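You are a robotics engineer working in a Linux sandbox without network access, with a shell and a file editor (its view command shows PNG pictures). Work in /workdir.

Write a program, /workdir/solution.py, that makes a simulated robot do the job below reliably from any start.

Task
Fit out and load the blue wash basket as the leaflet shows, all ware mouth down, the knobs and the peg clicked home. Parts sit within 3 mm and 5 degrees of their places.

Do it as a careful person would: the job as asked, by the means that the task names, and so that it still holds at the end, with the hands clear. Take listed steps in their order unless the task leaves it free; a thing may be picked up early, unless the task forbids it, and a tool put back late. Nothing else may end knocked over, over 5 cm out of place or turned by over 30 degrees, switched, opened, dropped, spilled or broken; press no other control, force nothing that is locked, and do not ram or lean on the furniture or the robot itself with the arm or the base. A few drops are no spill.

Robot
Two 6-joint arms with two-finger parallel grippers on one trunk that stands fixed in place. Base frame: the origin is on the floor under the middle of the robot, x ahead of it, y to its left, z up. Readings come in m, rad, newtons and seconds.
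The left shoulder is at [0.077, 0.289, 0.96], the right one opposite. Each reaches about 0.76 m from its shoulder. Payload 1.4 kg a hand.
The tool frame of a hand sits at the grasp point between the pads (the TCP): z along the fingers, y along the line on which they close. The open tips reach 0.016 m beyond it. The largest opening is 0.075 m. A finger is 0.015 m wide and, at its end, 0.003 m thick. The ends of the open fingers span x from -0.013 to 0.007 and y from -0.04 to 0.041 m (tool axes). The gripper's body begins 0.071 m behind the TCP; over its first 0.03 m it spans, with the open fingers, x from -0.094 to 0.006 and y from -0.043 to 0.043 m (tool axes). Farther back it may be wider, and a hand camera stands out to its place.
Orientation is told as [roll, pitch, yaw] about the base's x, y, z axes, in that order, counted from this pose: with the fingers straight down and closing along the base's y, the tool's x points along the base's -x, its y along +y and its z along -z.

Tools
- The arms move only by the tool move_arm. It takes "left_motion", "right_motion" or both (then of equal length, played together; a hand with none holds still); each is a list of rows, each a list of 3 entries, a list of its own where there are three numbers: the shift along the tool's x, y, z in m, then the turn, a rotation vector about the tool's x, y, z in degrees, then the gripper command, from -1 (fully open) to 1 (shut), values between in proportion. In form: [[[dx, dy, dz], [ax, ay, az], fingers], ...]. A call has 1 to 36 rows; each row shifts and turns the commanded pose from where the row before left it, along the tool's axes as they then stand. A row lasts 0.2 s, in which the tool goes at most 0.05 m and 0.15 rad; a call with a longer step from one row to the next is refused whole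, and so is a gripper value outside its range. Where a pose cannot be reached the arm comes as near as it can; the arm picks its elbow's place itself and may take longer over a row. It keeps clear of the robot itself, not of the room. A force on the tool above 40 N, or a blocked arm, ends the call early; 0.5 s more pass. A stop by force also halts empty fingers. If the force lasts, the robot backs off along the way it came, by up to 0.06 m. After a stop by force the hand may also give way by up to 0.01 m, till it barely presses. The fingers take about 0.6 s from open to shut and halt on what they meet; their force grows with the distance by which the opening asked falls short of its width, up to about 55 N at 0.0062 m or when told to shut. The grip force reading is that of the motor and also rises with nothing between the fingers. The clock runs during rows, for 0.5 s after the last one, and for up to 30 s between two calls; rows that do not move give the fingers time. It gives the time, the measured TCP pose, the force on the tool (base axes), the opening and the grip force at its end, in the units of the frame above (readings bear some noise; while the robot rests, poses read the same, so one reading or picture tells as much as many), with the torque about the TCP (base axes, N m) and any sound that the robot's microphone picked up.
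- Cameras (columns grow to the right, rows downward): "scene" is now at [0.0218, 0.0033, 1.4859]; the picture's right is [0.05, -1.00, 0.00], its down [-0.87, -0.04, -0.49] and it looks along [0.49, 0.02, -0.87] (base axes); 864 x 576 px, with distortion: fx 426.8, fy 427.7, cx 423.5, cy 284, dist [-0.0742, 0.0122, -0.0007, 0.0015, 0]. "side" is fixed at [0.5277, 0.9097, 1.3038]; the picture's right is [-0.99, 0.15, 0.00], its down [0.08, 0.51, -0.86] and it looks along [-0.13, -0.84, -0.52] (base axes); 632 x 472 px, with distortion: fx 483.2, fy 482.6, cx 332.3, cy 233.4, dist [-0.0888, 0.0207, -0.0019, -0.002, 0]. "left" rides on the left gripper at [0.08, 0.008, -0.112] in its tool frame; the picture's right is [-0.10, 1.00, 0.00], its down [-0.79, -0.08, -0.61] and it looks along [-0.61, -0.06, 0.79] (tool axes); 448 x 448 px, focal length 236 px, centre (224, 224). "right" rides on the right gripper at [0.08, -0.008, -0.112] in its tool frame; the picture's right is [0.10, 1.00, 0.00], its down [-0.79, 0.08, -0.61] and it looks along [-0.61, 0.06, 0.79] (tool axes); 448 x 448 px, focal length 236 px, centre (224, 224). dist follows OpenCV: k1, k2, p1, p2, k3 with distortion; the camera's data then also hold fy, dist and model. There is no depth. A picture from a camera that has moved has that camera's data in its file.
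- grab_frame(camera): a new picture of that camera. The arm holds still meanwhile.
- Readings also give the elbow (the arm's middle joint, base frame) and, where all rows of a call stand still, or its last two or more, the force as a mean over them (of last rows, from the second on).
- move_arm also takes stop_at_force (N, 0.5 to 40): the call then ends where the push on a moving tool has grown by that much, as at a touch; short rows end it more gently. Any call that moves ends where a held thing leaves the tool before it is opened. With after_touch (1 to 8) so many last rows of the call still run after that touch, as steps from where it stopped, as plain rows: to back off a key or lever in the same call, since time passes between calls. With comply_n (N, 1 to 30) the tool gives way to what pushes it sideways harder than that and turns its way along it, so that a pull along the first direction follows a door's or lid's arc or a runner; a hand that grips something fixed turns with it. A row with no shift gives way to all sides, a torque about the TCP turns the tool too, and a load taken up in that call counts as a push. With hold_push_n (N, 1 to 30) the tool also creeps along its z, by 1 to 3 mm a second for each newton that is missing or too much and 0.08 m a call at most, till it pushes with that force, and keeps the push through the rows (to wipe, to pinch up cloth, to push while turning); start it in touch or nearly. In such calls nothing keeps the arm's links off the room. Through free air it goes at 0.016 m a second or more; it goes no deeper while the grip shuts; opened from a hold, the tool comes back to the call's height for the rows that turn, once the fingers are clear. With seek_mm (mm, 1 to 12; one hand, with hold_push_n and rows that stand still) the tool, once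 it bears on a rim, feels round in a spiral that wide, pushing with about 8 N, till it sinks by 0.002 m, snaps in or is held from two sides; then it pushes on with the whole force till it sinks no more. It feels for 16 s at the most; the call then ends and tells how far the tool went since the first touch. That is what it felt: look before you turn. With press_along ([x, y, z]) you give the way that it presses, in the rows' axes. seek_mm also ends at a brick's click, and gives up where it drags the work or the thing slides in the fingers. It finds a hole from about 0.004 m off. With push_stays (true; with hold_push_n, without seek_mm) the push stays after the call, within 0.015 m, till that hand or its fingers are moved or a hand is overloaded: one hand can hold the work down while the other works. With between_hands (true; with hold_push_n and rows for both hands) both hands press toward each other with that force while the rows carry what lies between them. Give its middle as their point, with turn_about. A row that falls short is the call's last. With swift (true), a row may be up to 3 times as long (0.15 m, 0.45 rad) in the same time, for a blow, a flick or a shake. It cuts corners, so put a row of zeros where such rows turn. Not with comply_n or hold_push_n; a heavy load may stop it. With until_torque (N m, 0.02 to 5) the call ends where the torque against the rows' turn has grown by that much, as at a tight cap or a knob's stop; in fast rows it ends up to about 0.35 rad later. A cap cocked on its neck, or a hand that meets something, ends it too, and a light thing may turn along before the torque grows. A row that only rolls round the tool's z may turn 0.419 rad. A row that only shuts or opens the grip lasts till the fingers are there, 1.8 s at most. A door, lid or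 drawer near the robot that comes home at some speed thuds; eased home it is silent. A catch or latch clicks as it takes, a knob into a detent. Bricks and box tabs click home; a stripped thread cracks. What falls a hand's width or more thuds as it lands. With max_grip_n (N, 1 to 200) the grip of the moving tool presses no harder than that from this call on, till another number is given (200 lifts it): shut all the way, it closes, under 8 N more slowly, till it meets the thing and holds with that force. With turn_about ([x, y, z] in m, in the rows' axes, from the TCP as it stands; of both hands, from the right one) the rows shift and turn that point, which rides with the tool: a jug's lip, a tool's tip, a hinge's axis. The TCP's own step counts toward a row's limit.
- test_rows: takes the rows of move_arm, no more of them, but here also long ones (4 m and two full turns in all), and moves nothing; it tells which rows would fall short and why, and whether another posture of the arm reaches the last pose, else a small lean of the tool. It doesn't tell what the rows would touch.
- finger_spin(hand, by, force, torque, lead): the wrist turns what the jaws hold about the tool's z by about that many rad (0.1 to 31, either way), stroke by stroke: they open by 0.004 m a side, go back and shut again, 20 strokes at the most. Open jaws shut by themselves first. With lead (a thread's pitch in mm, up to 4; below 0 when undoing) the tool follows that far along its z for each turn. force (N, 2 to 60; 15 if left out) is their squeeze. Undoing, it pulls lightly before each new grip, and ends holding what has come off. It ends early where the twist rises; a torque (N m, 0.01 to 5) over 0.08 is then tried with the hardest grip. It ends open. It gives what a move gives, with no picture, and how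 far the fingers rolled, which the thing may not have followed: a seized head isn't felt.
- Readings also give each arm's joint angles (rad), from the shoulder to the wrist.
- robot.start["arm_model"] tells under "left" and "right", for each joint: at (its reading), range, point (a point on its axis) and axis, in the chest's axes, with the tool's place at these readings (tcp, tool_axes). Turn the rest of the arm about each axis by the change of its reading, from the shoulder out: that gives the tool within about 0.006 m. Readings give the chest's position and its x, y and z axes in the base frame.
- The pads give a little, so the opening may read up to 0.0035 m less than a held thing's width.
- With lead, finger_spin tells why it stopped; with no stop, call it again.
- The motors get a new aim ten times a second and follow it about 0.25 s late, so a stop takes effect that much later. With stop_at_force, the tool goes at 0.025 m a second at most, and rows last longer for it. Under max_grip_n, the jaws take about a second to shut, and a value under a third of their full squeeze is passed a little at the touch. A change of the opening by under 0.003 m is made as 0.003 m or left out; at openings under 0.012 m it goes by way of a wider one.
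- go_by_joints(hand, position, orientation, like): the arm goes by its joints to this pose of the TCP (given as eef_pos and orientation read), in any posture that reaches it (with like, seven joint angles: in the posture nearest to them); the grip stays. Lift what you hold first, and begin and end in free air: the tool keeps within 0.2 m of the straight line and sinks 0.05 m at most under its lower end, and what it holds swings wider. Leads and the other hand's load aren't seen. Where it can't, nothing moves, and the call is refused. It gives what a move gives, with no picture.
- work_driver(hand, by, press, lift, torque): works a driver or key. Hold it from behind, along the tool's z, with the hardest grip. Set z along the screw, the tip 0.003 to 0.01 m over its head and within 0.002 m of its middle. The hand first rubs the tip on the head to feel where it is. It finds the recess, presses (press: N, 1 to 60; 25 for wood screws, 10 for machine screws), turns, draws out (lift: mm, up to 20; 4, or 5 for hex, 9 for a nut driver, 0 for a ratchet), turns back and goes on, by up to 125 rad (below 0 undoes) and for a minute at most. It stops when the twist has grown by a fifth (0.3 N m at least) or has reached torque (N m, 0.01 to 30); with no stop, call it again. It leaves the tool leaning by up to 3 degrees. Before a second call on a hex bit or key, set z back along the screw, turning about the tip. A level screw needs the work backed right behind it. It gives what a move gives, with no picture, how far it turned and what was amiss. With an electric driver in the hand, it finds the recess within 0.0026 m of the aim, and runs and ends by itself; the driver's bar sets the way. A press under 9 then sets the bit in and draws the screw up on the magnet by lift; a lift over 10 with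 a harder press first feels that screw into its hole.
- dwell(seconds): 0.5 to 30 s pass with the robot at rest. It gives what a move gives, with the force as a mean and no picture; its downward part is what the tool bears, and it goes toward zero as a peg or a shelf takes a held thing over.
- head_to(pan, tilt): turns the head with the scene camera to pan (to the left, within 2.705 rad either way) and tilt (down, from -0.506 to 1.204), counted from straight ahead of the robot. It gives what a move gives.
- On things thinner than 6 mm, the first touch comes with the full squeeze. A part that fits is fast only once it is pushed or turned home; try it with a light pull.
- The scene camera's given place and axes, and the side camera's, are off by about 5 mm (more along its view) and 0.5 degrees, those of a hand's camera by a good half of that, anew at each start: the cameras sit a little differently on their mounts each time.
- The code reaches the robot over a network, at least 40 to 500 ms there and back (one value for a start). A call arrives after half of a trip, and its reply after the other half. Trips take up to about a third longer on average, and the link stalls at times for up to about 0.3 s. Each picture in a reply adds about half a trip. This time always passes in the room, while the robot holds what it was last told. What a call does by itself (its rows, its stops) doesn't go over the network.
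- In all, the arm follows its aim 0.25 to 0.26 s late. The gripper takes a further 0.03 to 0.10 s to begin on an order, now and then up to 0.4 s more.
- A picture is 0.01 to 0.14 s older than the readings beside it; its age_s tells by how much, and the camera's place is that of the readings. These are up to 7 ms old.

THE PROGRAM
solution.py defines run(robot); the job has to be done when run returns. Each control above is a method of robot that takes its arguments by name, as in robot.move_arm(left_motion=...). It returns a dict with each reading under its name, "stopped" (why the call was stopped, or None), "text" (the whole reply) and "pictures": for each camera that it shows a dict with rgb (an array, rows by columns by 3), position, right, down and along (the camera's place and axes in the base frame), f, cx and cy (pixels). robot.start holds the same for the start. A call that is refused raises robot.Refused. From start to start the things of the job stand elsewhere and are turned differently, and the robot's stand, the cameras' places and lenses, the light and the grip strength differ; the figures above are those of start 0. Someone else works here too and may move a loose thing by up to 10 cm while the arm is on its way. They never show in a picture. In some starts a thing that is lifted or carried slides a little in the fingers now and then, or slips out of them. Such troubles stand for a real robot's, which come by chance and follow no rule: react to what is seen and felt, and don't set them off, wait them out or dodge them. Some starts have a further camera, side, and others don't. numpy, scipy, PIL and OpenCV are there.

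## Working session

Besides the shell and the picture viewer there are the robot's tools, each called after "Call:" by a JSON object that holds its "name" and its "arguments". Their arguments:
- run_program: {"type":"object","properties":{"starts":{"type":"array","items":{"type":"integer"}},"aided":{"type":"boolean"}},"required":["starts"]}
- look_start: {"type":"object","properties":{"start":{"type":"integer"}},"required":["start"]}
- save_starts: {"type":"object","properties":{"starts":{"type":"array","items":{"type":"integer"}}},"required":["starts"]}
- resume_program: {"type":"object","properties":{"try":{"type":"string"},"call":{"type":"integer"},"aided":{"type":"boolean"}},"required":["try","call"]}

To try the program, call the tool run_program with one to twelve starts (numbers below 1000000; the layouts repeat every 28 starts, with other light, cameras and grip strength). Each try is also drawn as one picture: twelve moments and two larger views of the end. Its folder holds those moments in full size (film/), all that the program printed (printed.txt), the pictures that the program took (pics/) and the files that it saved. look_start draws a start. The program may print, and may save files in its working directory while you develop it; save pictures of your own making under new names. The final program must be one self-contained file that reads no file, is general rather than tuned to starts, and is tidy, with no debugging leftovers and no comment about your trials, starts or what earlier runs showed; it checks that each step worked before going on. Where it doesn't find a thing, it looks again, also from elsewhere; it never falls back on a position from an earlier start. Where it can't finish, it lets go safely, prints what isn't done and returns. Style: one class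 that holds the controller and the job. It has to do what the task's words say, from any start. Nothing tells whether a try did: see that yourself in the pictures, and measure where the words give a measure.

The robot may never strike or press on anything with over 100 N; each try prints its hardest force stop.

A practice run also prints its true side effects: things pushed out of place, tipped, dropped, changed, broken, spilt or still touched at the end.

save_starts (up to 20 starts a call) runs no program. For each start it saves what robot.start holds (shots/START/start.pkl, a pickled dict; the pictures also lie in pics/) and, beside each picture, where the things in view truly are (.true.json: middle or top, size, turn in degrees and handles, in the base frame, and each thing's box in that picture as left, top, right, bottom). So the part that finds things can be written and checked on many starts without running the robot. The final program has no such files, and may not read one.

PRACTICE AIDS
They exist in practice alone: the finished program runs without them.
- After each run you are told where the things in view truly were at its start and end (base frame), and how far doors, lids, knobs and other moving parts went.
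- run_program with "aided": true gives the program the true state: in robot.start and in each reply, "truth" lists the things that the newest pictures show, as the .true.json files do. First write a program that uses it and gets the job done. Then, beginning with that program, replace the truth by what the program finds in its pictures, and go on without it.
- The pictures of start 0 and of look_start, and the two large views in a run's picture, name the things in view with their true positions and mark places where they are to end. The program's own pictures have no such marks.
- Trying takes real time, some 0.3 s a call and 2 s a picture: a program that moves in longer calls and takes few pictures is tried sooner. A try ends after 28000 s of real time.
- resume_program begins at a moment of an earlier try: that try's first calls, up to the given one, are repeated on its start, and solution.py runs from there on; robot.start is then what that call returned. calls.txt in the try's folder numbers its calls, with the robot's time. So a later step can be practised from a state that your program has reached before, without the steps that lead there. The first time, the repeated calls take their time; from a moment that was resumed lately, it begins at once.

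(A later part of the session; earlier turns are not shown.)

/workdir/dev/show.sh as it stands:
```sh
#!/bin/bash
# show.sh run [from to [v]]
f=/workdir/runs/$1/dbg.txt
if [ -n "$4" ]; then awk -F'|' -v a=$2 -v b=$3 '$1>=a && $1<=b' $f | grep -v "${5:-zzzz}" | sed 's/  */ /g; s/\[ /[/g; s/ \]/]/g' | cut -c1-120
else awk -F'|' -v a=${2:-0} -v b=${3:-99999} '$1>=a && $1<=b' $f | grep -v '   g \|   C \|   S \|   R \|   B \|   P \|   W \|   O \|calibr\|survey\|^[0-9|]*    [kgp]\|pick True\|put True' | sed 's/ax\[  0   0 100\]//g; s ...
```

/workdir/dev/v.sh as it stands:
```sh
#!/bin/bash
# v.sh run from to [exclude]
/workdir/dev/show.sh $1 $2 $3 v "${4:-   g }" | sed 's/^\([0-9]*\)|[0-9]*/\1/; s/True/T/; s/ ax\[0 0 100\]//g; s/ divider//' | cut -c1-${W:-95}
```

```bash
cd /workdir; W=130 dev/v.sh 039_start376 207 620 | grep -v " B [lr] T\| W [lr] T" | head -150
```

```text
207 STOP stopped in row 7 (right hand): the held thing left the tool; the commanded pose is now the measured one
209 swung 45 [-0.9 0.5 13.4]
210 put False
216 P r tasti table False 0.10 n12 [0. 0. 0.][0. 0. 0.]
216 P r tasti table T 0.54 n44 [3.6 22.8 -0.][0. 0. -0.3]
216 P r tasti table T 0.96 n81 [-1.5 -1.2 -0.4][-0.1 -0. -0.1]
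216 P r tasti table T 0.97 n72 [0.7 0.4 -0.][0. 0. -0.]
216 P r milk table T 0.94 n30 [0.1 -3.7 -0.2][-0. 0. -0.]
216 P r milk table T 0.81 n76 [1.1 -0.7 -0.1][-0. 0. -0.1]
216 P r sauce table T 0.87 n69 [-2.7 -4.7 -0.4][-0.1 -0. 0.1]
216 P r sauce table T 0.98 n42 [0.8 1.3 -0.][0. 0. -0.]
216 P r sauce table T 0.98 n12 [-2.2 -4.7 -0.2][-0. -0. 0.1]
216 P r sauce table T 0.98 n18 [1.7 0.4 -0.][-0. -0. 0.1]
216 P r knob table False 0.00 n0 [0. 0. 0.][0. 0. 0.]
216 P r knob table T 0.98 n45 [-1.4 -0.8 -0.][0. -0. 0.]
216 P r knob table T 0.79 n26 [-0.3 -1.9 0.3][0.9 0. 0.]
216 P r knob table T 0.79 n31 [-0.9 0.7 0.1][0.4 -0.5 -0.]
216 examine peg T [409 -202 757] ax[-27 96 -1] t11
216 PLAN peg [409 -202 757] ax[-27 96 -1] right tilt 64 w20 -> place [327 102 794] t3
219 P r peg table T 0.95 n58 [-0.2 2. -0.1][-0.4 1.2 -0.]
223 pick T open 19.7 F 39
225 P r peg right T 0.98 n51 [-0.4 0.3 -0.1][0.4 -0.3 0.2]
225 lift T roll 6 held
227 holder [0. 0. 0.]
234 swung 60 [-1.1 0.5 10.8]
234 P r peg right T 0.90 n49 [-0.2 0. 0.][-0.2 0. 0.1]
236 holder [0. 0. 0.]
245 swung 0 [-1.3 0.2 10.6]
245 P r peg right T 0.91 n48 [-0.1 -0.1 0.][0.2 0. 0.1]
247 P r peg right T 0.90 n45 [-0.3 -0.1 0.2][0.4 0.7 0.]
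250 P l peg right T 0.84 n32 [0.3 0. -1.][-0.1 -0. 0.]
250 O T [[-0.2, 0.6, 28.5]]
252 P r peg right T 0.78 n36 [0.3 -0.1 0.3][-0.2 0. 0.]
253 P l peg right T 0.70 n27 [0.1 0.1 -1.6][-0.2 -0. 0.]
253 O T [[0.1, -0.6, 23.1]]
261 C T 7 [-0.3 1.1 5.3] yaw -0.1 [0.9 1.4 0.6]
262 Push 3 T [1.9 -1.2 -3.8][-0.6 -0.4 -0.4] z76.2 [-1.1 -0.8 2.]
263 P r peg right T 0.86 n30 [0.3 0. 0.4][0.1 0.1 -0.]
264 P l peg right T 0.86 n15 [-0.2 0. -0.4][-0.1 0.1 -0.]
264 O T [[1.2, -0.9, 10.0]]
265 Push 22 T [-0.8 -1.4 2.7][-0.2 0.1 -0.2] z69.2 [-0.1 -1. 25.3]
266 Push 29 T [-2.1 -3.3 -3.9][-1. 0.6 -0.3] z62.6 [-1.9 -1.6 29.6]
267 STOP stopped in row 5 (right hand): the arm was blocked; the commanded pose is now the measured one
267 Push 36 False [-1.3 0.8 4.][0.1 0.6 -0.3] z70.5 [1.6 1.7 4.5]
268 Push 3 T [0.5 0.3 0.5][0.1 -0.2 -0.] z71.1 [-0.7 -1.3 5.]
277 C T 2 [1.1 -1.7 6.] yaw 0.2 [0.4 -1. -1.7]
278 Push 3 T [-0.1 -1.7 -7.3][-0.9 -0. -0.] z73.2 [0. 0.1 6.1]
279 P r peg right T 0.91 n31 [0.3 -0.2 0.6][0. 0.2 -0.]
280 P l peg right T 0.89 n13 [-0.2 -0. -0.1][-0. 0.1 -0.]
280 O T [[1.3, -1.0, 6.8]]
281 Push 22 T [0.5 -0.7 2.6][-0.3 -0.3 -0.2] z68.5 [-2.1 -2.6 26.7]
282 STOP stopped in row 7 (right hand): the arm was blocked; the commanded pose is now the measured one
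282 Push 29 False [-1. 0.4 4.7][0.4 0.3 -0.5] z70.7 [1.1 1.3 4.6]
283 Push 3 T [0.7 0.7 0.3][0.2 -0.3 -0.] z70.9 [-1.6 -2.2 2.5]
289 C T 2 [0.6 -1.2 5.4] yaw -0.1 [0.3 -1.1 -1.7]
290 Push 3 T [0. -2.1 -6.3][-0.7 0. -0.] z73.1 [-0.7 0.2 5.8]
291 P r peg right T 0.87 n30 [-0. 0.1 0.3][0.1 0.2 -0.]
292 P l peg right T 0.83 n12 [0.2 -0. 0.2][-0. 0.1 -0.]
292 O T [[1.4, -0.9, 7.2]]
293 Push 22 T [0.2 -1.2 2.8][-0.1 -0.3 -0.4] z68.4 [-1.3 -1.5 26.5]
294 STOP stopped in row 7 (right hand): the arm was blocked; the commanded pose is now the measured one
294 Push 29 False [-1.2 0.5 5.8][0.3 0.3 -0.4] z71.4 [1.4 1.7 3.]
295 Push 3 T [0.9 0.3 -0.1][0.1 -0.2 -0.] z71.3 [2.2 1.2 5.]
297 put False
299 P r peg right T 0.91 n42 [-0.2 0.1 0.2][0. -0.4 0.]
302 P r peg right T 0.80 n38 [-0.1 -0.1 0.][-0.4 0.7 0.]
305 P l peg right T 0.72 n28 [0.3 0. 0.4][-0.2 -0. -0.]
305 O T [[-27.4, 9.1, 29.4]]
307 P r peg right T 0.93 n42 [-0.1 -0.2 -0.4][-0.5 1.1 0.1]
308 P l peg right T 0.68 n24 [0.3 -0.1 0.7][-0.1 0. -0.]
308 O T [[-3.5, -1.9, 26.0]]
315 C T 6 [2.5 0.8 8.1] yaw -0.0 [-0.3 -1.3 0.]
315 put T
317 set_aside T
322 examine peg T [407 40 763] ax[-6 -10 99] t12
322 PLAN peg [407 40 763] ax[-6 -10 99] left tilt -0 w20 -> place [354 74 794] t6
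325 P l peg basket T 0.87 n63 [-1.2 -0.6 -0.7][-2.9 -0. -0.7]
328 pick T open 19.7 F 39
330 P l peg left T 0.75 n44 [-1.2 -0.4 -0.6][0.2 1.3 -0.3]
332 P l peg left T 0.78 n47 [-0.4 0. -0.1][-0.1 0. 0.5]
335 P r peg left T 0.55 n17 [0.2 0.1 1.5][-0. -0.3 0.1]
335 O T [[0.6, 0.9, 29.5]]
337 P l peg left T 0.74 n43 [-0.5 -0.1 -0.2][-0.1 0.2 0.4]
338 P r peg left T 0.50 n23 [0.1 -0.2 -1.5][-0. -0.1 -0.]
338 O T [[-0.6, 0.4, 21.9]]
346 C T 7 [0.5 -0.7 -0.8] yaw -0.2 [-0.1 0.8 0.4]
347 P l peg left T 0.83 n44 [0.3 0.1 0.2][-0. -0. 0.7]
348 P r peg left T 0.72 n7 [-0.6 0.2 0.5][0. 0.1 -0.]
348 O T [[0.0, -0.2, 7.4]]
349 Push 22 T [-0.1 1.4 3.4][0.8 -0.3 -0.3] z69.4 [-0.7 -1.1 24.7]
350 Push 29 T [-2.9 3.6 -1.3][1.3 0.3 -0.3] z64.7 [-1.3 -2.5 29.1]
351 Push 36 T [-3.4 4. -3.2][1.4 0.5 -0.4] z62.8 [-2. -2. 34.7]
352 Push 3 T [3.1 -3.1 8.6][-1. -0.8 0.2] z71.5 [0.7 -0.6 4.]
364 C T 8 [-0.4 0.5 -1.6] yaw -0.2 [1.3 -1.2 1.7]
365 P l peg left T 0.78 n42 [0.4 0.1 0.2][0.3 -0.1 0.]
366 P r peg left T 0.95 n8 [0.1 -0.2 -0.9][0. -0.1 0.1]
366 O T [[0.0, 0.7, 5.1]]
367 Push 22 T [-0.5 2. 1.7][0.5 -0. -0.1] z68.2 [-0.3 -2.4 24.4]
368 Push 29 T [-2.6 3.6 -1.9][0.9 0.5 -0.1] z64.7 [-0.4 -2.2 29.6]
369 Push 36 T [-3.2 4.5 -4.1][1.2 0.7 -0.2] z62.4 [-1.4 -2.4 34.9]
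370 Push 3 T [3. -3.4 8.5][-1. -0.7 0.] z71.0 [-0.2 0.5 3.1]
380 C T 6 [-2.1 1.5 -0.3] yaw 0.3 [-0.8 0.5 -0.2]
381 P l peg left T 0.84 n45 [0.2 0.1 0.1][0.2 -0. 0.1]
382 P r peg left T 0.87 n7 [0.2 -0.2 -1.][0. -0.1 -0.]
382 O T [[0.7, 1.6, 6.7]]
383 Push 22 T [-0.6 2.2 1.2][0.7 0.2 -0.1] z68.4 [-0.3 -2.4 25.1]
384 Push 29 T [-2.3 4.1 -2.7][1.2 0.6 -0.1] z64.5 [-1.1 0.6 28.9]
385 Push 36 T [-2.8 5.1 -4.8][1.5 0.6 -0.1] z62.4 [-0.6 -3.1 35.5]
386 Push 3 T [2.9 -3. 8.4][-0.9 -0.8 0.] z70.8 [-1.2 0.7 4.1]
388 put False
390 P l peg left T 0.85 n49 [0.2 -0.1 0.3][-0.2 -0.3 -0.]
392 P l peg left T 0.72 n40 [-0. 0.1 0.][-0.1 -0.1 0.5]
394 P r peg left False 0.34 n26 [0. 0. 0.][0. 0. 0.]
394 O T [[0.1, -1.3, 29.1]]
400 C T 5 [0.8 0.3 -0.4] yaw -0.0 [0.1 0.2 0.]
400 put T
402 set_aside T
407 examine peg T [435 121 763] ax[-34 25 91] t9
407 PLAN peg [435 121 763] ax[-34 25 91] left tilt 10 w20 -> place [353 74 794] t2
410 P l peg basket T 0.64 n53 [-1.5 2.1 -3.7][-0.1 0.3 -0.4]
413 pick T open 20.1 F 39
415 P l peg left T 0.59 n33 [-0.4 -0.3 -0.8][-1.4 -1.6 -0.1]
418 P l peg left T 0.70 n36 [-1.2 0.1 1.1][-0.3 -6.6 -0.2]
420 P r peg left T 0.71 n26 [-2.5 0.5 1.9][0.6 0.5 0.]
420 O T [[-2.0, -0.1, 31.5]]
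422 P l peg left T 0.72 n38 [0.2 0.7 0.3][-0.2 -1.6 0.2]
423 P r peg left T 0.50 n23 [-0.3 0.1 0.6][0.1 0.3 0.1]
423 O T [[0.2, 0.7, 30.0]]
425 P l peg left T 0.60 n32 [-0.4 -0.3 -0.2][-0.1 -0.6 0.5]
426 P r peg left T 0.37 n20 [-0.2 -0.2 -1.7][-0.1 0.2 -0.1]
426 O T [[-1.7, 0.8, 22.1]]
436 C T 9 [-0.5 -0.2 0.5] yaw -0.0 [-0.9 -0.7 1.4]
437 P l peg left T 0.72 n35 [0.3 -0.1 0.2][-0.3 -0. 0.2]
438 P r peg left T 0.90 n8 [-0.3 0.1 0.8][-0. 0.2 0.1]
438 O T [[-0.4, -0.0, 9.3]]
439 Push 22 T [0.3 1.8 5.1][0.6 -0.1 -0.2] z67.1 [-2.2 0. 26.3]
440 Push 29 T [-2.4 4. -0.5][1.1 0.6 -0.4] z61.4 [-1. -2.1 31.]
441 Push 36 T [-2.8 5.1 -1.9][1.4 0.5 -0.6] z60.0 [-0.6 -2.5 38.4]
442 Push 3 T [2.6 -3.9 8.9][-1.1 -0.6 0.] z68.9 [-1.2 0.2 2.3]
453 C T 7 [2.1 -0.8 0.8] yaw 0.2 [0.4 -0.9 3.2]
454 P l peg left T 0.66 n30 [0.3 0. 0.1][-0.1 0. 0.]
455 P r peg left False 0.00 n0 [0. 0. 0.][0. 0. 0.]
455 O T [[2.2, -0.9, 8.6]]
456 Push 22 T [-1.5 2.5 4.][0.6 0.2 -0.3] z65.8 [0.2 -1. 25.9]
457 Push 29 T [-3. 3.9 -0.3][1.1 0.7 -0.3] z61.6 [-0.9 0.1 30.3]
458 Push 36 T [-3. 4.8 -1.5][1.3 0.7 -0.4] z60.3 [-0.4 -1. 35.7]
459 Push 3 T [3.1 -3.6 8.6][-1. -0.7 0.] z68.9 [-1.4 -0.3 3.1]
468 C T 5 [-2.1 2.4 0.1] yaw 0.2 [-1.1 -0.2 0.6]
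469 P l peg left T 0.75 n34 [0.1 -0.2 0.][-0.1 0. -0.6]
470 P r peg left False 0.00 n0 [0. 0. 0.][0. 0. 0.]
```

```bash
cd /workdir; cat src/g_plan.py; sed -n 137,214p src/c_models.py
```

```text
    # ------------------------------------------------------------ planning

    def posture_cost(self, hand, T):
        """How awkward the arm's posture is with the tool at T; infinite when it cannot be had."""
        q = self.joints(hand, T)
        if q is None:
            return np.inf
        margins = np.minimum(q - JOINT_LOW, JOINT_HIGH - q)
        if margins.min() < 0.06 or q[2] < 0.44:
            return np.inf
        return (3 * max(0, 1 - margins.min() / 0.3) ** 2 + 3 * max(0, (0.9 - q[2]) / 0.4) ** 2
                + 0.25 * q[5] ** 2 + 0.6 * (q[4] - np.pi / 2) ** 2)

    def raised(self, hand, T, height, slant=0.8):
        """T lifted by that height and drawn toward the shoulder as far as the reach needs, or None."""
        inward = unit(np.array([0.06 - T[0, 3], 0.3 * SIDE[hand] - T[1, 3], 0]))
        for pull in np.arange(0, slant * height + 1e-6, 0.003):
            lifted = shifted(T, height * UP + pull * inward)
            if self.posture_cost(hand, lifted) < np.inf:
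                return lifted
        return None

    def spheres(self, hand, poses, opening, part=None):
        """For each tool pose, spheres that stand for the hand, the wrist and the part that the hand holds."""
        own, (offsets, shift), spheres = hand_spheres(hand, opening), self.errors(hand), []
        if part:
            own = np.vstack([own, np.c_[apply(part.T, part.kind.surface), np.zeros(len(part.kind.surface))]])
        for T in poses:
            q = self.joints(hand, T)
            arm = np.zeros((4, 4)) if q is None else arm_spheres(hand, q + offsets) + [*shift, 0]
            spheres.append(np.vstack([np.c_[apply(T, own[:, :3]), own[:, 3]], arm]))
        return np.array(spheres)

    def other_arm(self, hand):
        other = OTHER[hand]
        return self.spheres(other, [self.tool(other)], self.opening(other))[0]

    def holds(self, hand, part, T, way, slant, leaning=False):
        """The cost of the best way to hold the part at T with a (grasp, width), and that way's spin.

        The hand comes from above, with at most that slant. A way in which it would brush something costs over
        BLOCKED, and over twice that if it would run into it.
        With leaning, the part may lean as far as still lets it right itself when it is let go.
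        """
        kind, (G, width), ways = part.kind, way, []
        spins = kind.leaning if leaning else kind.spins
        tools = T @ spins @ G
        roll = 0.17 + abs(T[2, 2]) * np.hypot(*T[:2, 2]) if kind.round else 0.8
        usable = (tools[:, 2, 2] < -0.4) & (np.abs(tools[:, 2, 1]) < roll)
        for spin, tool in zip(spins[usable], tools[usable]):
            lean = np.arccos(min(1, -tool[2, 2]))
            cost = self.posture_cost(hand, tool) + (lean / rad(27 + 23 * slant)) ** 2 + 3 * tool[2, 1] ** 2
            top = self.raised(hand, tool, HOVER, slant) if cost < np.inf else None
            if top is not None:
                cost += 0.3 * self.posture_cost(hand, top) + 6 * max(0, tool[2, 0] - 0.15) + 18 * (1 - spin[2, 2])
                ways.append((cost, spin, tool, top))
        if not ways:
            return np.inf, None
        solids = self.bounds + self.standing(part)
        parked = self.spheres(OTHER[hand], [PARKED[OTHER[hand]]], FULL_OPENING)[0, FINGER_SPHERES:]
        poses = [X for _, _, tool, top in ways for X in (tool, shifted(tool, (top - tool)[:3, 3] / 2))]
        spheres = self.spheres(hand, poses, width + kind.leeway)
        room, spare, above = (gaps(spheres, group).reshape(-1, 2).min(1)
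                              for group in (solids, self.loose_things(part), [TABLE_TOP] + self.trays))
        apart = sphere_gaps(spheres[1::2, FINGER_SPHERES:] + [0, 0, 0.04, 0], parked) - ARM_GAP
        body = gaps(spheres[::2, FINGER_SPHERES:], [TABLE_TOP, (kind.form, T)] + self.trays + solids)
        room = np.min([room, spare - 0.003, body - 0.003, apart], axis=0)
        costs = ([way[0] for way in ways] + 5 * np.maximum(0, 1 - room / 0.012) ** 2
                 + 4 * np.maximum(0, 0.5 - above / 0.004) + 20 * (room < 0)
                 + BLOCKED * ((room < -0.003) | (above < -0.006)) + BLOCKED * ((room < -0.01) | (above < -0.009)))
        return costs.min(), ways[costs.argmin()][1]

    def stroke(self, hand, held):
        """The cost and the tool's poses of the best sweep against the holder that swings a peg, held so, into line.

        An arm that has to reach across to the holder sags too much for it.
        """
        tilt, top, choices = grip_tilt(inv(held)), self.fixtures[0][1][:3, 3] + HOLDER_TOP * UP, []
        for lean in range(10, 51, 8) if SIDE[hand] * top[1] > -0.05 else ():
            first, last = tilt - lean, max(BEST_TILT - lean, -22)
            if last + 5 < first <= 56:
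                arc = [stroke_point(slope) for slope in rad(np.linspace(first, last, 9))]
                sweep = np.array([pose(head, tool_axes(np.pi, rad(lean))) @ pose(-held[:3, 3])
                                  for head in [arc[0] + [-0.008, 0, 0], arc[0] + [-0.003, 0, 0]] + arc])
                cost = abs(lean - BEST_TILT) / 25 + (max(0, first) / 36) ** 3
                for path in (pose(top, rz(heading)) @ sweep for heading in rad(np.arange(0, 360, 15))):
                    choices.append((cost + self.posture_cost(hand, path[0]), path))
        solids, best = self.obstacles(*self.of_kind(PEG)), (np.inf, None)
        for cost, path in sorted(choices, key=lambda choice: choice[0]):
            if cost >= best[0]:
                break
            poses = [shifted(path[0], 0.03 * UP), path[0], path[-1], path[-1] @ pose([0.012, 0, 0])]
            if sum(self.posture_cost(hand, T) for T in poses) < np.inf:
                spheres = self.spheres(hand, poses[:3], 0.02)
                cost += 5 * max(0, 1 - gaps(spheres, self.loose_things(*self.of_kind(PEG))).min() / 0.025) ** 2
                if cost < best[0] and gaps(spheres, solids).min() > 0.005:
                    best = (cost, path)
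        return best

    def meeting(self, hand, part, held, place):
        """The cost of passing on a divider held so by its edges, its pose for that and the other hand's grasp."""
        other, choices = OTHER[hand], []
        grasps = [(self.holds(other, part, self.basket() @ place, (G, width), 0.05)[0], spin @ G)
                  for G, width in part.kind.grasps if width < 0.01 for spin in part.kind.spins]
        for x, y, yaw, roll in product((0.34, 0.42, 0.5), (-0.1, 0, 0.1), rad(np.arange(0, 360, 20)),
                                       rad([-60, -45, -30, 30, 45, 60])):
            T = pose([x, y, 0.92], rz(yaw) @ rx(roll))
            cost = self.posture_cost(hand, T @ inv(held))
            for later, G in grasps if cost < 5 and (T @ inv(held))[2, 2] < -0.4 else ():
                reach = [self.posture_cost(other, T @ G @ pose(-back * UP)) for back in (0, 0.11)]
                choices.append((cost + 0.5 * later + np.mean(reach), T, G))
        solids, best = self.obstacles(part), (BLOCKED / 2, None, None)
        for cost, T, G in sorted(choices, key=lambda choice: choice[0]):
            if cost < best[0]:
                giver, taker = self.spheres(hand, [T @ inv(held)], 0.05), self.spheres(other, [T @ G], 0.03)
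                fingers, bodies = (sphere_gaps(taker[:, start:], giver[0, start:])[0] for start in (0, FINGER_SPHERES))
                cost += 100 * max(0, 0.035 - fingers) + 100 * max(0, 0.07 - bodies)
                if cost < best[0] and fingers > 0.01 and min(gaps(giver, solids), gaps(taker, solids))[0] > 0.02:
                    best = (cost, T, G)
        return best

    def endings(self, part, place):
        """For each hand and grasp, the cost of seating the part with it, as holds gives it."""
        ways = []
        for hand, (G, width) in product(SIDE, part.kind.grasps):
            if part.kind in DIVIDERS and width > 0.01:
                cost, T, _ = self.meeting(hand, part, inv(G), place) if part.fallen else (np.inf, None, None)
                ways.append((np.inf if T is None else 5 + cost + grip_tilt(pose(turn=rx(-np.pi / 2)) @ G) / 10, None))
            elif part.kind not in PUSH_FITS or PUSH_TILTS[0] < grip_tilt(G) < PUSH_TILTS[1]:
                ways.append(self.holds(hand, part, self.basket() @ place, (G, width), 0.05))
            elif part.kind is PEG:
                cost = max(self.stroke(hand, pose(turn=ry(slip)) @ inv(G))[0] for slip in (-0.08, 0.08))
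                ways.append((cost + 2, None))
            else:
                ways.append((np.inf, None))
        return ways

    def stages(self, part, lying):
        """Free places where the part can be stood or laid down, to be taken up again in another way."""
        kind, now = part.kind, self.pose_of(part)
        leans = rad([90, 118] if now[2, 2] < -0.5 else [90])
        turns = [rz(a) @ ry(lean) for a in rad(np.arange(0, 360, 30)) for lean in leans] if lying else [np.eye(3)]
        if not kind.round:
            return []
        if kind is PEG:
            return [self.basket() @ pose([x, y, FLOOR + resting_height(kind, turn)], turn)
                    for x, y in ((0, 0), (0.035, -0.025), (0, 0.03), (-0.035, -0.025)) for turn in turns]
        solids, places = self.obstacles(part), []
        if kind in WARE and now[2, 2] > 0.8:
            cells = [self.basket() @ pose([x, y, FLOOR + kind.below]) for x, y in product((-CELL, 0, CELL), repeat=2)]
            places = [T for T in cells if distance(T[None, :3, 3], self.things(part))[0] > 0.027]
        size, spots = np.linalg.norm(kind.corners[:, :2 if now[2, 2] > 0.8 else 3], axis=1).max(), []
        for x in np.arange(-0.205, 0.1, 0.02):
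            for y in np.arange(-0.09, 0.5, 0.02):
                middle = apply(self.trays[0][1], [x, y, 0])
                middle[2] = self.support(middle)
                ring = middle + circle(12) * (size + 0.008)
                room = distance(np.vstack([ring + z * UP for z in (0.011, 0.03, -0.004)]), solids).reshape(3, -1)
                if (room[:2].min() > 0.0105 and room[2].max() < 0 and np.linalg.norm((middle - now[:3, 3])[:2]) > 0.02
                        and not self.over_basket(middle)):
                    spots.append(middle)
        between, near = (spread_out(sorted(spots, key=lambda p: np.hypot(p[0] - 0.33, p[1] - y)), 0.05)[:5]
                         for y in (0, np.copysign(0.3, now[1, 3])))
        for spot in spread_out(between + near, 0.03):
            places += [pose(spot + resting_height(kind, turn) * UP, turn) for turn in turns]
        return places

    def may_lean(self, part, stage):
        """Tells whether a fallen part may be stood up at the stage by letting it go aslant."""
        return part.fallen and stage[2, 2] > 0.9

    def plan(self, parts, place):
        """The cheapest next move that brings one of the parts to the place, at once or by way of a stage."""
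        def table(part, T, slant=0.05, leaning=False, after=None):
            ways = enumerate(product(SIDE, kind.grasps))
            return [self.holds(hand, part, T, G, slant, leaning) if after is None or after[way][0] < BLOCKED
                    else (np.inf, None) for way, (hand, G) in ways]

        def leg(begin, end):
            costs = [a[0] + b[0] for a, b in zip(begin, end)]
            return min(costs), int(np.argmin(costs))

        kind, moves = parts[0].kind, []
        for part in parts:
            upright = self.pose_of(part)[2, 2]
            part.fallen, askew = upright < 0.8, upright < 0.975 and kind in (*WARE, KNOB)
            begin = [(cost + 3 * part.tried.count(way), spin) for way, (cost, spin)
                     in enumerate(table(part, self.pose_of(part), 0.05 if part.frame == "basket" else 0.35))]
            end = self.endings(part, place)
            cost, way = leg(begin, end)
            moves.append((cost + 25 * askew, way, part, begin, end, None))
        _, _, part, begin, end, _ = min(moves, key=lambda move: min(way[0] for way in move[3]))
        for lying, bar in ((True, 25),) if kind is PEG else ((False, 7), (True, BLOCKED if part.fallen else np.inf)):
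            if min(move[0] for move in moves) <= bar or part.stagings > 4:
                break
            tilts = [grip_tilt(G) for _, (G, _) in product(SIDE, kind.grasps)]
            if kind is PEG:
                end = [(25, None) if np.isnan(tilt) and now[0] > BLOCKED else way
                       for tilt, now, way in zip(tilts, begin, end)]
            elif lying:
                end = [(20 if 50 < tilt < 80 else np.inf, None) for tilt in tilts]
            for T in self.stages(part, lying):
                cost, way = leg(begin, table(part, T, leaning=self.may_lean(part, T), after=begin))
                if cost < min(BLOCKED, *(move[0] for move in moves)):
                    moves.append((cost + leg(table(part, T, after=end), end)[0] + 2, way, part, begin, end, T))
        cost, way, part, begin, end, stage = min(moves, key=lambda move: move[0])
        if cost > BLOCKED and (stage is not None or begin[way][0] > 2 * BLOCKED or end[way][0] > BLOCKED):
            return None
        G, width = kind.grasps[way % len(kind.grasps)]
        return Record(part=part, hand=list(SIDE)[way // len(kind.grasps)], grip=begin[way][1] @ G, width=width, way=way,
                      target=Record(frame="basket", T=place, place=place) if stage is None else self.stage_at(stage),
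                      spin=np.eye(4))

    def stage_at(self, T):
        stage = Record(place=None)
        self.set_pose(stage, T)
        return stage

def make_kind(name, form, grip_at, width, squeeze, entry, places, turn=0.0):
    """A sort of part: where and how hard it is gripped, and how far above its place it starts to engage."""
    corners, is_round = np.vstack(form.hulls), len(form.rounds) > 0
    if is_round:
        tilts = [-150, -135, -120, -105, -90, -75, -60, -52, -46, -40, -30, -20, -10, 0,
                 10, 18, 25, 31, 36, 40, 43, 46, 52, 56, 60, 64, 75, 90, 105, 120, 135, 150]
        heights = grip_at * np.sign(90 - np.abs(tilts))
        radii = np.interp([*heights, grip_at], form.rounds[:, 2:4].ravel(), form.rounds[:, 4:6].ravel())
        grasps = [(grasp(height, tilt), width + 2 * (radius - radii[-1]))
                  for height, tilt, radius in zip(heights, tilts, radii)]
        if name == "peg":
            grasps = [(G if abs(tilt) < 30 else grasp(0, tilt) @ pose([0, 0, -0.003]), width)
                      for tilt, (G, _) in zip(tilts, grasps)]
        low, high = corners[:, 2].min(), corners[:, 2].max()
        grasps += [(pose([0, 0, (low + high) / 2], rx(s * np.pi / 2)) @ grasp(0, 0), high - low) for s in (1, -1)]
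    else:
        along = 0.02 if width < 0.005 else 0.0
        grasps = [(grasp(grip_at, tilt, along), width) for tilt in (-10, 0, 10, 18, 25, 31, 36, 40)]
        if form is GRID_SHAPE:
            grasps += [(grasp(grip_at, tilt, yaw=np.pi / 2), 0.06) for tilt in (0, 10, 18, 25, 31, 36, 40)]
        else:
            grasps += [(pose([x, 0, 0], rx(rad(roll))) @ grasp(height, tilt, yaw=yaw), 0.038)
                       for x, yaw in product((-0.055, 0.055), (0, np.pi))
                       for height, tilt, roll in ((0.0007, -27, 90), (0.0022, -14, 90), (0.0034, 0, 90),
                                                  (0.0043, 25, 90), (0.0004, 0, 78), (0.0004, 0, 102))]
    below = -corners[:, 2].min()
    feet = np.array([[x, 0, -below] for x in ([0] if is_round else corners[:, 0].max() * np.array([-1, 1]))])
    spins = np.array([pose(turn=rz(rad(a))) for a in range(0, 360, 10 if is_round else 180)])
    leans = [ry(share * np.arctan2(corners[:, 0].max(), below)) for share in (-0.56, -0.3, 0, 0.3, 0.56)]
    leaning = np.array([spin @ pose((-(corners @ lean[2]).min() - below) * UP, lean)
                        for lean in leans for spin in spins])
    return Record(name=name, form=form, corners=corners, below=below, feet=feet, surface=surface(form), round=is_round,
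                  grasps=grasps, spins=spins, leaning=leaning, leeway=0.011 if width < 0.025 else 0.014,
                  squeeze=squeeze, entry=entry, places=[pose([x, y, z + below], rz(turn)) for x, y, z in places])


def ware_row(y):
    return [(x, y, FLOOR) for x in (-CELL, 0, CELL)]


PEG = make_kind("peg", turned_shape("purple", [0, 0.0015, 0.013, 0.0131, 0.028, 0.031],
                                    [0.0026, 0.0038, 0.0038, 0.01, 0.01, 0.008], 0.022),
                0.002, 0.02, 40, 0.013, [(0, -POST, RIM - 0.013)])
LOWER = make_kind("lower divider", divider_shape("orange", 1), 0.009, 0.003, 20, 0.038,
                  [(0, CELL / 2, FLOOR), (0, -CELL / 2, FLOOR)])
UPPER = make_kind("upper divider", divider_shape("yellow", -1), 0.009, 0.003, 20, 0.038,
                  [(-CELL / 2, 0, FLOOR), (CELL / 2, 0, FLOOR)], np.pi / 2)
SAUCE_POT = make_kind("sauce pot",
                      turned_shape("steel", [0, 0.003, 0.0595, 0.062], [0.0265, 0.0249, 0.0202, 0.019], 0.031),
                      0.018, 0.042, 14, 0.038, ware_row(CELL))
TASTING_CUP = make_kind("tasting cup", turned_shape("red", [0, 0.064, 0.066], [0.0254, 0.0186, 0.0175], 0.033),
                        0.019, 0.039, 12, 0.038, ware_row(0))
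MILK_POT = make_kind("milk pot", turned_shape("green", [0, 0.008, 0.02, 0.04, 0.0573, 0.061],
                                              [0.025, 0.022, 0.0234, 0.0233, 0.0224, 0.0197], 0.0305),
                     0.017, 0.044, 14, 0.038, ware_row(-CELL))
GRID = make_kind("grid", GRID_SHAPE, 0.003, 0.012, 45, STUD_TOP - GRID_SEAT, [(0, 0, GRID_SEAT)])
KNOB = make_kind("knob", turned_shape("dark", [0, 0.015, 0.018, 0.02], [0.0114, 0.0114, 0.0104, 0.006], 0.01),
                 0.0025, 0.022, 45, STUD_TOP - GRID_SEAT - 0.005, [(x, 0, GRID_SEAT + 0.005) for x in (-POST, POST)])
WARE, DIVIDERS, PUSH_FITS = (SAUCE_POT, TASTING_CUP, MILK_POT), (LOWER, UPPER), (PEG, KNOB)
STEPS = (PEG, *DIVIDERS, *WARE, GRID, KNOB)


# Ways to take hold of the basket, by a wall or by the end of a handle, each with the opening that it needs.
BASKET_GRASPS = [(pose(turn=rz(side * np.pi / 2)) @ pose([along * s, out, 0], rz(way)) @ grasp(height, tilt, 0.007),
                  opening)
                 for sides, along, out, height, opening in ((range(4), 0.066, INNER + 0.002, RIM - 0.013, 0.021),
                                                            ((1, 3), 0.034, POST, HANDLE_TOP - 0.01, 0.033))
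                 for side, s, way, tilt in product(sides, (1, -1), (0, np.pi), (0, 15, 30))]


def stroke_point(slope):
    """Where the peg's head is, from the holder's top, when its pin slopes so much toward the holder and touches it."""
    height = min(PEG.below * np.cos(max(slope, 0)) - 0.008, 0.014)
    return np.array([-0.0137 - (PEG.below * np.sin(slope) if slope > 0 else height * np.tan(slope)), 0, height])


# The tilts of a grasp in which a peg or knob is pushed home: from, to and best.
PUSH_TILTS, BEST_TILT = (-1, 26), 15
```

```bash
cd /workdir; ls runs/039_start376/pics | awk -F_ '$1>=260 && $1<=350' | grep png | tr '\n' ' '; cat dev/pv.py; for r in 039_start354 039_start355 039_start358 039_start360 039_start361 039_start364 039_start366 038_start337 038_start341 038_start344 038_start347 038_start348; do echo $r; W=100 dev/v.sh $r 60 260 | grep -B1 -A2 "Push 22" | head -8; done
```

```text
263_right.png 265_right.png 272_right.png 274_right.png 284_right.png 286_right.png 289_left.png 291_right.png 292_left.png 303_right.png 304_left.png 319_right.png 320_left.png 332_right.png 333_left.png 340_right.png 343_right.png 346_left.png 348_right.png 349_left.png # pv.py RUN cols scale N[:x,y,w,h] ... raw pictures by call number (hand pictures turned upright)
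import sys,pickle,cv2,numpy as np
run,cols,sc=sys.argv[1],int(sys.argv[2]),float(sys.argv[3]); ims=[]; logs={}
for n in sys.argv[4:]:
    n,*crop=n.split(':'); run,n=n.split('/') if '/' in n else (run,n); n=int(n)
    if run not in logs: logs[run]=pickle.load(open(f'/workdir/runs/{run}/log.pkl','rb'))
    L=logs[run]; off=0
    while not L[n-off][2].get('pictures'): off+=1
    c,p=list(L[n-off][2]['pictures'].items())[0]; im=cv2.imdecode(p['rgb'],1)[...,::-1]
    if c!='scene': im=im[::-1,::-1]
    if crop: x,y,w,h=map(int,crop[0].split(',')); im=im[y:y+h,x:x+w]
    im=(255*(im/255.)**0.75).astype(np.uint8)
    im=cv2.resize(np.ascontiguousarray(im),None,fx=sc,fy=sc,interpolation=cv2.INTER_CUBIC if sc>1 else cv2.INTER_AREA); cv2.putText(im,str(n-off)+c[0],(3,14),0,.5,(0,255,255),1); ims.append(im)
H=max(i.shape[0] for i in ims); W=max(i.shape[1] for i in ims); ims=[cv2.copyMakeBorder(i,0,H-i.shape[0],0,W-i.shape[1],0) for i in ims]
while len(ims)%cols: ims.append(ims[0]*0)
cv2.imwrite('/workdir/v/a.png',np.vstack([np.hstack(ims[i:i+cols]) for i in range(0,len(ims),cols)]))
039_start354
103 SOUND heard: snap
103 Push 22 T [-4.4 -4. -5.5][-1.2 1.4 -0.] z59.3 [-0.3 0.9 22.4]
104 Push 3 T [3.4 4.7 5.8][1. -0.9 -0.] z65.1 [-0.6 -0.7 1.4]
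105 put T
039_start355
149 SOUND heard: snap
149 Push 22 T [-2.1 -3. -3.8][-0.7 0.5 -0.] z60.7 [-0.8 -0.2 22.2]
150 Push 3 T [2.3 3.9 3.1][0.9 -0.3 -0.1] z63.8 [-1.1 0. 1.6]
151 put T
039_start358
157 SOUND heard: snap
157 Push 22 T [-3.6 -2.3 -3.7][-0.5 1. -0.1] z62.1 [-1.9 -0.1 22.4]
158 Push 3 T [2.8 2.7 3.5][0.6 -0.5 -0.1] z65.6 [-1.7 -1. 1.6]
159 put T
039_start360
182 SOUND heard: snap
182 Push 22 T [-1.3 -4.1 -3.7][-1. 0.2 0.1] z60.4 [-1.2 -0.4 21.6]
183 Push 3 T [1.4 2.6 4.1][0.9 -0.3 0.] z64.4 [-0.2 1.3 2.6]
184 put T
039_start361
128 SOUND heard: snap
128 Push 22 T [-0.9 -1. -1.9][-0.3 0.3 -0.] z64.8 [-0.8 0.2 22.4]
129 Push 3 T [0.9 1.2 3.3][0.3 -0.2 -0.] z68.1 [-0.3 -1.4 0.]
130 put T
039_start364
133 SOUND heard: snap
133 Push 22 T [-2.3 -3.1 -2.1][-0.6 0.4 -0.] z65.4 [0.5 -0.2 22.4]
134 Push 3 T [1.7 2.7 2.9][0.6 -0.3 0.] z68.2 [-0.7 0.1 1.4]
135 put T
039_start366
101 SOUND heard: snap
101 Push 22 T [-4.4 -3.3 -4.6][-0.7 1.2 0.2] z63.9 [-0.1 0.3 22.5]
102 Push 3 T [3.3 3.1 5.1][0.8 -0.9 0.] z69.0 [-0.2 0.9 3.7]
103 put T
038_start337
157 SOUND heard: snap
157 Push 22 T [0.4 -2.3 -1.4][-0.6 -0.3 0.1] z62.9 [-0.5 -1.2 23.2]
158 Push 3 T [-0.1 2.6 1.3][0.8 0.1 -0.] z64.2 [-0.4 -0.4 2.8]
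159 put T
038_start341
128 SOUND heard: snap
128 Push 22 T [-2.1 -2.9 -2.4][-0.7 0.4 0.2] z64.2 [-1.5 -1. 23.8]
129 Push 3 T [1.4 2.4 2.8][0.6 -0.3 0.] z67.1 [-0.2 0.7 3.2]
130 put T
038_start344
182 SOUND heard: snap
182 Push 22 T [-2.1 -3.5 -4.1][-0.7 0.4 -0.1] z62.6 [-0.8 -0.8 22.6]
183 Push 3 T [2.1 3.7 3.9][1.1 -0.2 -0.1] z66.5 [-0.5 -1.5 0.7]
184 put T
038_start347
119 SOUND heard: snap
119 Push 22 T [-5.4 -5.5 -5.5][-1.2 1.2 -0.] z59.9 [0.2 -0.1 21.4]
120 Push 3 T [4. 4. 4.5][0.9 -0.9 0.] z64.4 [-0.6 0.4 3.8]
121 put T
038_start348
115 SOUND heard: snap
115 Push 22 T [-0.2 -3.1 -3.2][-0.8 -0.1 0.2] z61.4 [-1.7 -1.2 23.4]
116 Push 3 T [0.5 3.4 3.3][0.9 -0.1 0.1] z64.7 [0.3 -0.7 1.5]
117 put T
```

```bash
cd /workdir; export OMP_NUM_THREADS=1; python3 dev/pv.py 039_start376 4 0.9 263 264 279 280 347 348 437 438; sed -n 85,130p src/c_models.py | head -60; grep -i "peg\|basket" runs/039_start376/*.txt | grep -v printed | head -10; ls runs/039_start376
```

```text
HOLDER_PLACE, HOLDER_TOP = [-0.164, -0.085, 0], 0.023
PEG_HOLDER = shape("white", rounds=[(0, 0, 0, HOLDER_TOP, 0.01, 0.01)])
RAILS = shape("white", [(-0.06, 0.06, y - 0.008, y + 0.008, 0, 0.02) for y in (-0.073, 0.073)])

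# Room that the hands keep out of: the table, the robot's stand and, from the ware tray, the leaflet and the wall.
TABLE_TOP = (shape("grey", [(0, 2, -2, 2, 0, TABLE)]), np.eye(4))
STAND = (shape("grey", [(-0.4, 0.2, -0.6, 0.6, 0, 0.905)]), np.eye(4))
BACKDROP = shape("grey", [(0.135, 0.5, -0.15, 0.45, 0, 0.3), (-0.6, 0.5, -0.6, -0.33, 0, 0.8)])

# A part's frame lies in its middle (the peg's in the middle of its head), z up as it is to end.
CELL = 0.065


def turned_shape(colour, heights, radii, middle):
    return shape(colour, rounds=[(0, 0, z0 - middle, z1 - middle, r0, r1)
                                 for z0, z1, r0, r1 in zip(heights, heights[1:], radii, radii[1:])])


def divider_shape(colour, slots):
    """A plate with two slots in its upper (slots = 1) or lower edge."""
    def plate(corners):
        return np.array([[x, y, z * slots] for x, z in corners for y in (-0.0015, 0.0015)])

    hulls = [plate([(-0.095, -0.019), (0.095, -0.019), (0.097, -0.017), (-0.097, -0.017), (0.097, 0), (-0.097, 0)])]
    for a, b in ((-0.097, -0.0347), (-0.0305, 0.0305), (0.0347, 0.097)):
        hulls.append(plate([(a, -0.01), (b, -0.01), (a, 0.014), (b, 0.014), (a + 0.0025, 0.019), (b - 0.0025, 0.019)]))
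    return shape(colour, [(-0.097, 0.097, -0.0015, 0.0015, -0.019, 0.019)], hulls=hulls)


GRID_PITCH, GRID_FACE, GRID_SEAT = np.array([0.0195, 0.0214]), -0.008, 0.08
GRID_HOLES = [frame_edges(x - 0.0072, x + 0.0072, y - 0.0081, y + 0.0081, GRID_FACE, 2, 2, -1)
              for x in np.arange(-4.5, 5) * GRID_PITCH[0] for y in np.arange(-3.5, 4) * GRID_PITCH[1]]
GRID_BORDER = [line_edges([a * x0, b * y0, GRID_FACE], [a * x1, b * y1, GRID_FACE], [a * ox, b * oy, 0], n)
               for a in (1, -1) for b in (1, -1)
               for x0, y0, x1, y1, ox, oy, n in ((0, 0.088, 0.1, 0.088, 0, 1, 16), (0.1, 0.035, 0.1, 0.088, 1, 0, 9),
                                                 (0.1, 0.035, 0.1225, 0.035, 0, 1, 5),
                                                 (0.1225, 0, 0.1225, 0.035, 1, 0, 8))]
GRID_SHAPE = shape("grey", [(-0.1, 0.1, -0.088, 0.088, -0.013, GRID_FACE),
                            (-0.1225, 0.1225, -0.035, 0.035, -0.013, GRID_FACE),
                            (-0.03, 0.03, -0.006, 0.006, GRID_FACE, 0.013)], edges=GRID_HOLES + GRID_BORDER)


def grasp(height, tilt, along=0.0, yaw=0.0):
    """The tool's pose in a part's frame, with the pads at that height and so far along it toward the camera."""
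    return pose(turn=rz(yaw)) @ pose([-along, 0, height], tool_axes(0, rad(tilt))) @ pose(-PAD)

runs/039_start376/dbg.txt:6|11    peg [ 411 -198  757] ax[   0    1 -100]
runs/039_start376/dbg.txt:68|190  examine peg True [ 415 -201  756] ax[ -8 100   0]   t10
runs/039_start376/dbg.txt:68|190 PLAN peg [ 415 -201  756] ax[ -8 100   0] right tilt 75 w20 -> place [328 102 794] ax[  0   0 100] t2
runs/039_start376/dbg.txt:71|206    P r peg table True 0.94 n66 [-1.2 -0.  -0.2][-0.3 -0.1 -0.1]
runs/039_start376/dbg.txt:79|216    P r peg right True 0.95 n49 [-0.3  1.3 -0.4][-1.3 -0.5 -0.1]
runs/039_start376/dbg.txt:89|238    P r peg right True 0.93 n45 [ 0.3 -0.1 -0.1][ 0.4  0.5 -0.2]
runs/039_start376/dbg.txt:100|262    P r peg right True 0.86 n47 [-0.4 -0.1  0.1][0.  0.1 0.1]
runs/039_start376/dbg.txt:102|265    P r peg right True 0.67 n48 [-0.4 -0.  -0.1][-0.   0.5  0. ]
runs/039_start376/dbg.txt:104|274    P r peg right True 0.78 n39 [-0.1 -0.2  0.3][-0.5  0.3 -0. ]
runs/039_start376/dbg.txt:107|283    P l peg right True 0.80 n33 [-0.2  0.3 -0.9][-0.3  0.4  0.1]
calls.txt
dbg.txt
ex0120.pkl
ex0150.pkl
ex0179.pkl
ex0216.pkl
ex0322.pkl
ex0407.pkl
ex0494.pkl
ex0510.pkl
ex0554.pkl
ex0584.pkl
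ex0610.pkl
ex0933.pkl
ex0946.pkl
ex0967.pkl
ex0980.pkl
ex0993.pkl
ex1006.pkl
ex1019.pkl
ex1032.pkl
ex1045.pkl
ex1130.pkl
ex1192.pkl
ex1314.pkl
film
film.png
log.pkl
o0060_Pr.jpg
o0064_Pr.jpg
o0068_Pr.jpg
o0071_Pr.jpg
o0079_Pr.jpg
o0089_Pr.jpg
o0100_Pr.jpg
o0102_Pr.jpg
o0104_Pr.jpg
o0107_Pl.jpg
o0124_Pr.jpg
o0130_Pr.jpg
o0132_Pr.jpg
o0134_Pr.jpg
o0136_Pl.jpg
o0148_Bl.jpg
o0153_Pl.jpg
o0158_Pl.jpg
o0160_Pl.jpg
o0163_Pr.jpg
o0184_Pr.jpg
o0189_Pr.jpg
o0202_Pr.jpg
o0216_Pr.jpg
o0219_Pr.jpg
o0225_Pr.jpg
o0234_Pr.jpg
o0245_Pr.jpg
o0247_Pr.jpg
o0250_Pl.jpg
o0252_Pr.jpg
o0253_Pl.jpg
o0263_Pr.jpg
o0264_Pl.jpg
o0279_Pr.jpg
o0280_Pl.jpg
o0291_Pr.jpg
o0292_Pl.jpg
o0299_Pr.jpg
o0302_Pr.jpg
o0305_Pl.jpg
o0307_Pr.jpg
o0308_Pl.jpg
o0325_Pl.jpg
o0330_Pl.jpg
o0332_Pl.jpg
o0335_Pr.jpg
o0337_Pl.jpg
o0338_Pr.jpg
o0347_Pl.jpg
o0348_Pr.jpg
o0365_Pl.jpg
o0366_Pr.jpg
o0381_Pl.jpg
o0382_Pr.jpg
o0390_Pl.jpg
o0392_Pl.jpg
o0394_Pr.jpg
o0410_Pl.jpg
o0415_Pl.jpg
o0418_Pl.jpg
o0420_Pr.jpg
o0422_Pl.jpg
o0423_Pr.jpg
o0425_Pl.jpg
o0426_Pr.jpg
o0437_Pl.jpg
o0438_Pr.jpg
o0454_Pl.jpg
o0469_Pl.jpg
o0478_Pl.jpg
o0480_Pl.jpg
o0482_Pr.jpg
o0497_Pl.jpg
o0499_Pl.jpg
o0514_Pr.jpg
o0516_Pr.jpg
o0524_Pr.jpg
o0533_Pr.jpg
o0535_Pr.jpg
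o0538_Pr.jpg
o0540_Pl.jpg
o0557_Pl.jpg
o0565_Pl.jpg
o0567_Pl.jpg
o0570_Pr.jpg
o0587_Pl.jpg
o0592_Pl.jpg
o0594_Pl.jpg
o0596_Pr.jpg
o0613_Pl.jpg
o0615_Pl.jpg
o0620_Pl.jpg
o0623_Pl.jpg
o0625_Pr.jpg
o0628_Pl.jpg
o0629_Pr.jpg
o0637_Pl.jpg
o0638_Pr.jpg
o0644_Pl.jpg
o0646_Pl.jpg
o0649_Pl.jpg
o0656_Pl.jpg
o0660_Pl.jpg
o0662_Pr.jpg
o0664_Pl.jpg
o0665_Pr.jpg
o0676_Pl.jpg
o0677_Pr.jpg
o0690_Pl.jpg
o0691_Pr.jpg
o0704_Pl.jpg
o0705_Pr.jpg
o0710_Pl.jpg
o0711_Pr.jpg
o0720_Pl.jpg
o0721_Pr.jpg
o0735_Pl.jpg
o0736_Pr.jpg
o0754_Pl.jpg
o0755_Pr.jpg
o0758_Pl.jpg
o0759_Pr.jpg
o0767_Pl.jpg
o0768_Pr.jpg
o0777_Pl.jpg
o0778_Pr.jpg
o0791_Pl.jpg
o0792_Pr.jpg
o0797_Pl.jpg
o0798_Pr.jpg
o0808_Pl.jpg
o0809_Pr.jpg
o0818_Pl.jpg
o0819_Pr.jpg
o0833_Pl.jpg
o0834_Pr.jpg
o0837_Pl.jpg
o0838_Pr.jpg
o0846_Pl.jpg
o0847_Pr.jpg
o0857_Pl.jpg
o0858_Pr.jpg
o0874_Pl.jpg
o0875_Pr.jpg
o0878_Pl.jpg
o0879_Pr.jpg
o0886_Pl.jpg
o0887_Pr.jpg
o0898_Pl.jpg
o0899_Pr.jpg
o0911_Pl.jpg
o0912_Pr.jpg
o0916_Pl.jpg
o0918_Pl.jpg
o0933_Pl.jpg
o0936_Pl.jpg
o0946_Pl.jpg
o0950_Pl.jpg
o0957_Pl.jpg
o0967_Pl.jpg
o0970_Pl.jpg
o0980_Pl.jpg
o0983_Pl.jpg
o0993_Pl.jpg
o0996_Pl.jpg
o1006_Pl.jpg
o1009_Pl.jpg
o1019_Pl.jpg
o1022_Pl.jpg
o1032_Pl.jpg
o1035_Pl.jpg
o1045_Pl.jpg
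o1048_Pl.jpg
o1053_Pl.jpg
o1056_Bl.jpg
o1056_Pl.jpg
o1066_Pl.jpg
o1068_Pr.jpg
o1070_Pl.jpg
o1079_Pl.jpg
o1081_Pr.jpg
o1087_Pl.jpg
o1090_Pl.jpg
o1098_Pl.jpg
o1125_Pl.jpg
o1130_Pl.jpg
o1133_Pl.jpg
o1135_Pl.jpg
o1140_Pl.jpg
o1142_Pl.jpg
o1144_Pr.jpg
o1146_Pl.jpg
o1147_Pr.jpg
o1154_Pl.jpg
o1155_Pr.jpg
o1161_Pl.jpg
o1164_Pl.jpg
o1167_Pl.jpg
o1175_Pl.jpg
o1177_Pl.jpg
o1179_Pl.jpg
o1195_Pl.jpg
o1201_Pl.jpg
o1203_Pl.jpg
o1205_Pr.jpg
o1208_Pl.jpg
o1209_Pr.jpg
o1218_Pl.jpg
o1219_Pr.jpg
o1225_Pl.jpg
o1227_Pl.jpg
o1234_Pl.jpg
o1236_Pl.jpg
o1241_Pl.jpg
o1243_Bl.jpg
o1243_Pl.jpg
o1245_Pr.jpg
o1249_Bl.jpg
o1258_Pl.jpg
o1261_Pr.jpg
o1267_Pr.jpg
o1270_Pr.jpg
o1273_Pl.jpg
o1305_Pr.jpg
o1309_Pr.jpg
o1314_Pr.jpg
o1317_Pr.jpg
o1324_Pr.jpg
o1326_Pr.jpg
o1328_Pl.jpg
o1340_Pr.jpg
o1343_Pr.jpg
o1348_Pr.jpg
o1351_Pr.jpg
o1353_Pl.jpg
o1383_Pr.jpg
o1385_Pr.jpg
o1389_Pl.jpg
o1394_Pl.jpg
o1396_Pl.jpg
o1399_Pr.jpg
o1412_Pl.jpg
o1416_Pr.jpg
o1423_Pr.jpg
o1425_Pr.jpg
o1428_Pl.jpg
o1463_Pr.jpg
o1466_Pr.jpg
o1472_Pr.jpg
o1474_Br.jpg
o1474_Pr.jpg
o1476_Pl.jpg
o1479_Br.jpg
pics
printed.txt
solution.py
st0056.pkl
st0115.pkl
st0145.pkl
st0173.pkl
st0210.pkl
st0317.pkl
st0402.pkl
st0489.pkl
st0505.pkl
st0548.pkl
st0579.pkl
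st0604.pkl
st0646.pkl
st0928.pkl
st0941.pkl
st0962.pkl
st0975.pkl
st0988.pkl
st1001.pkl
st1014.pkl
st1027.pkl
st1040.pkl
st1090.pkl
st1125.pkl
st1164.pkl
st1187.pkl
st1227.pkl
st1258.pkl
st1305.pkl
st1309.pkl
st1340.pkl
st1385.pkl
st1412.pkl
st1463.pkl
```

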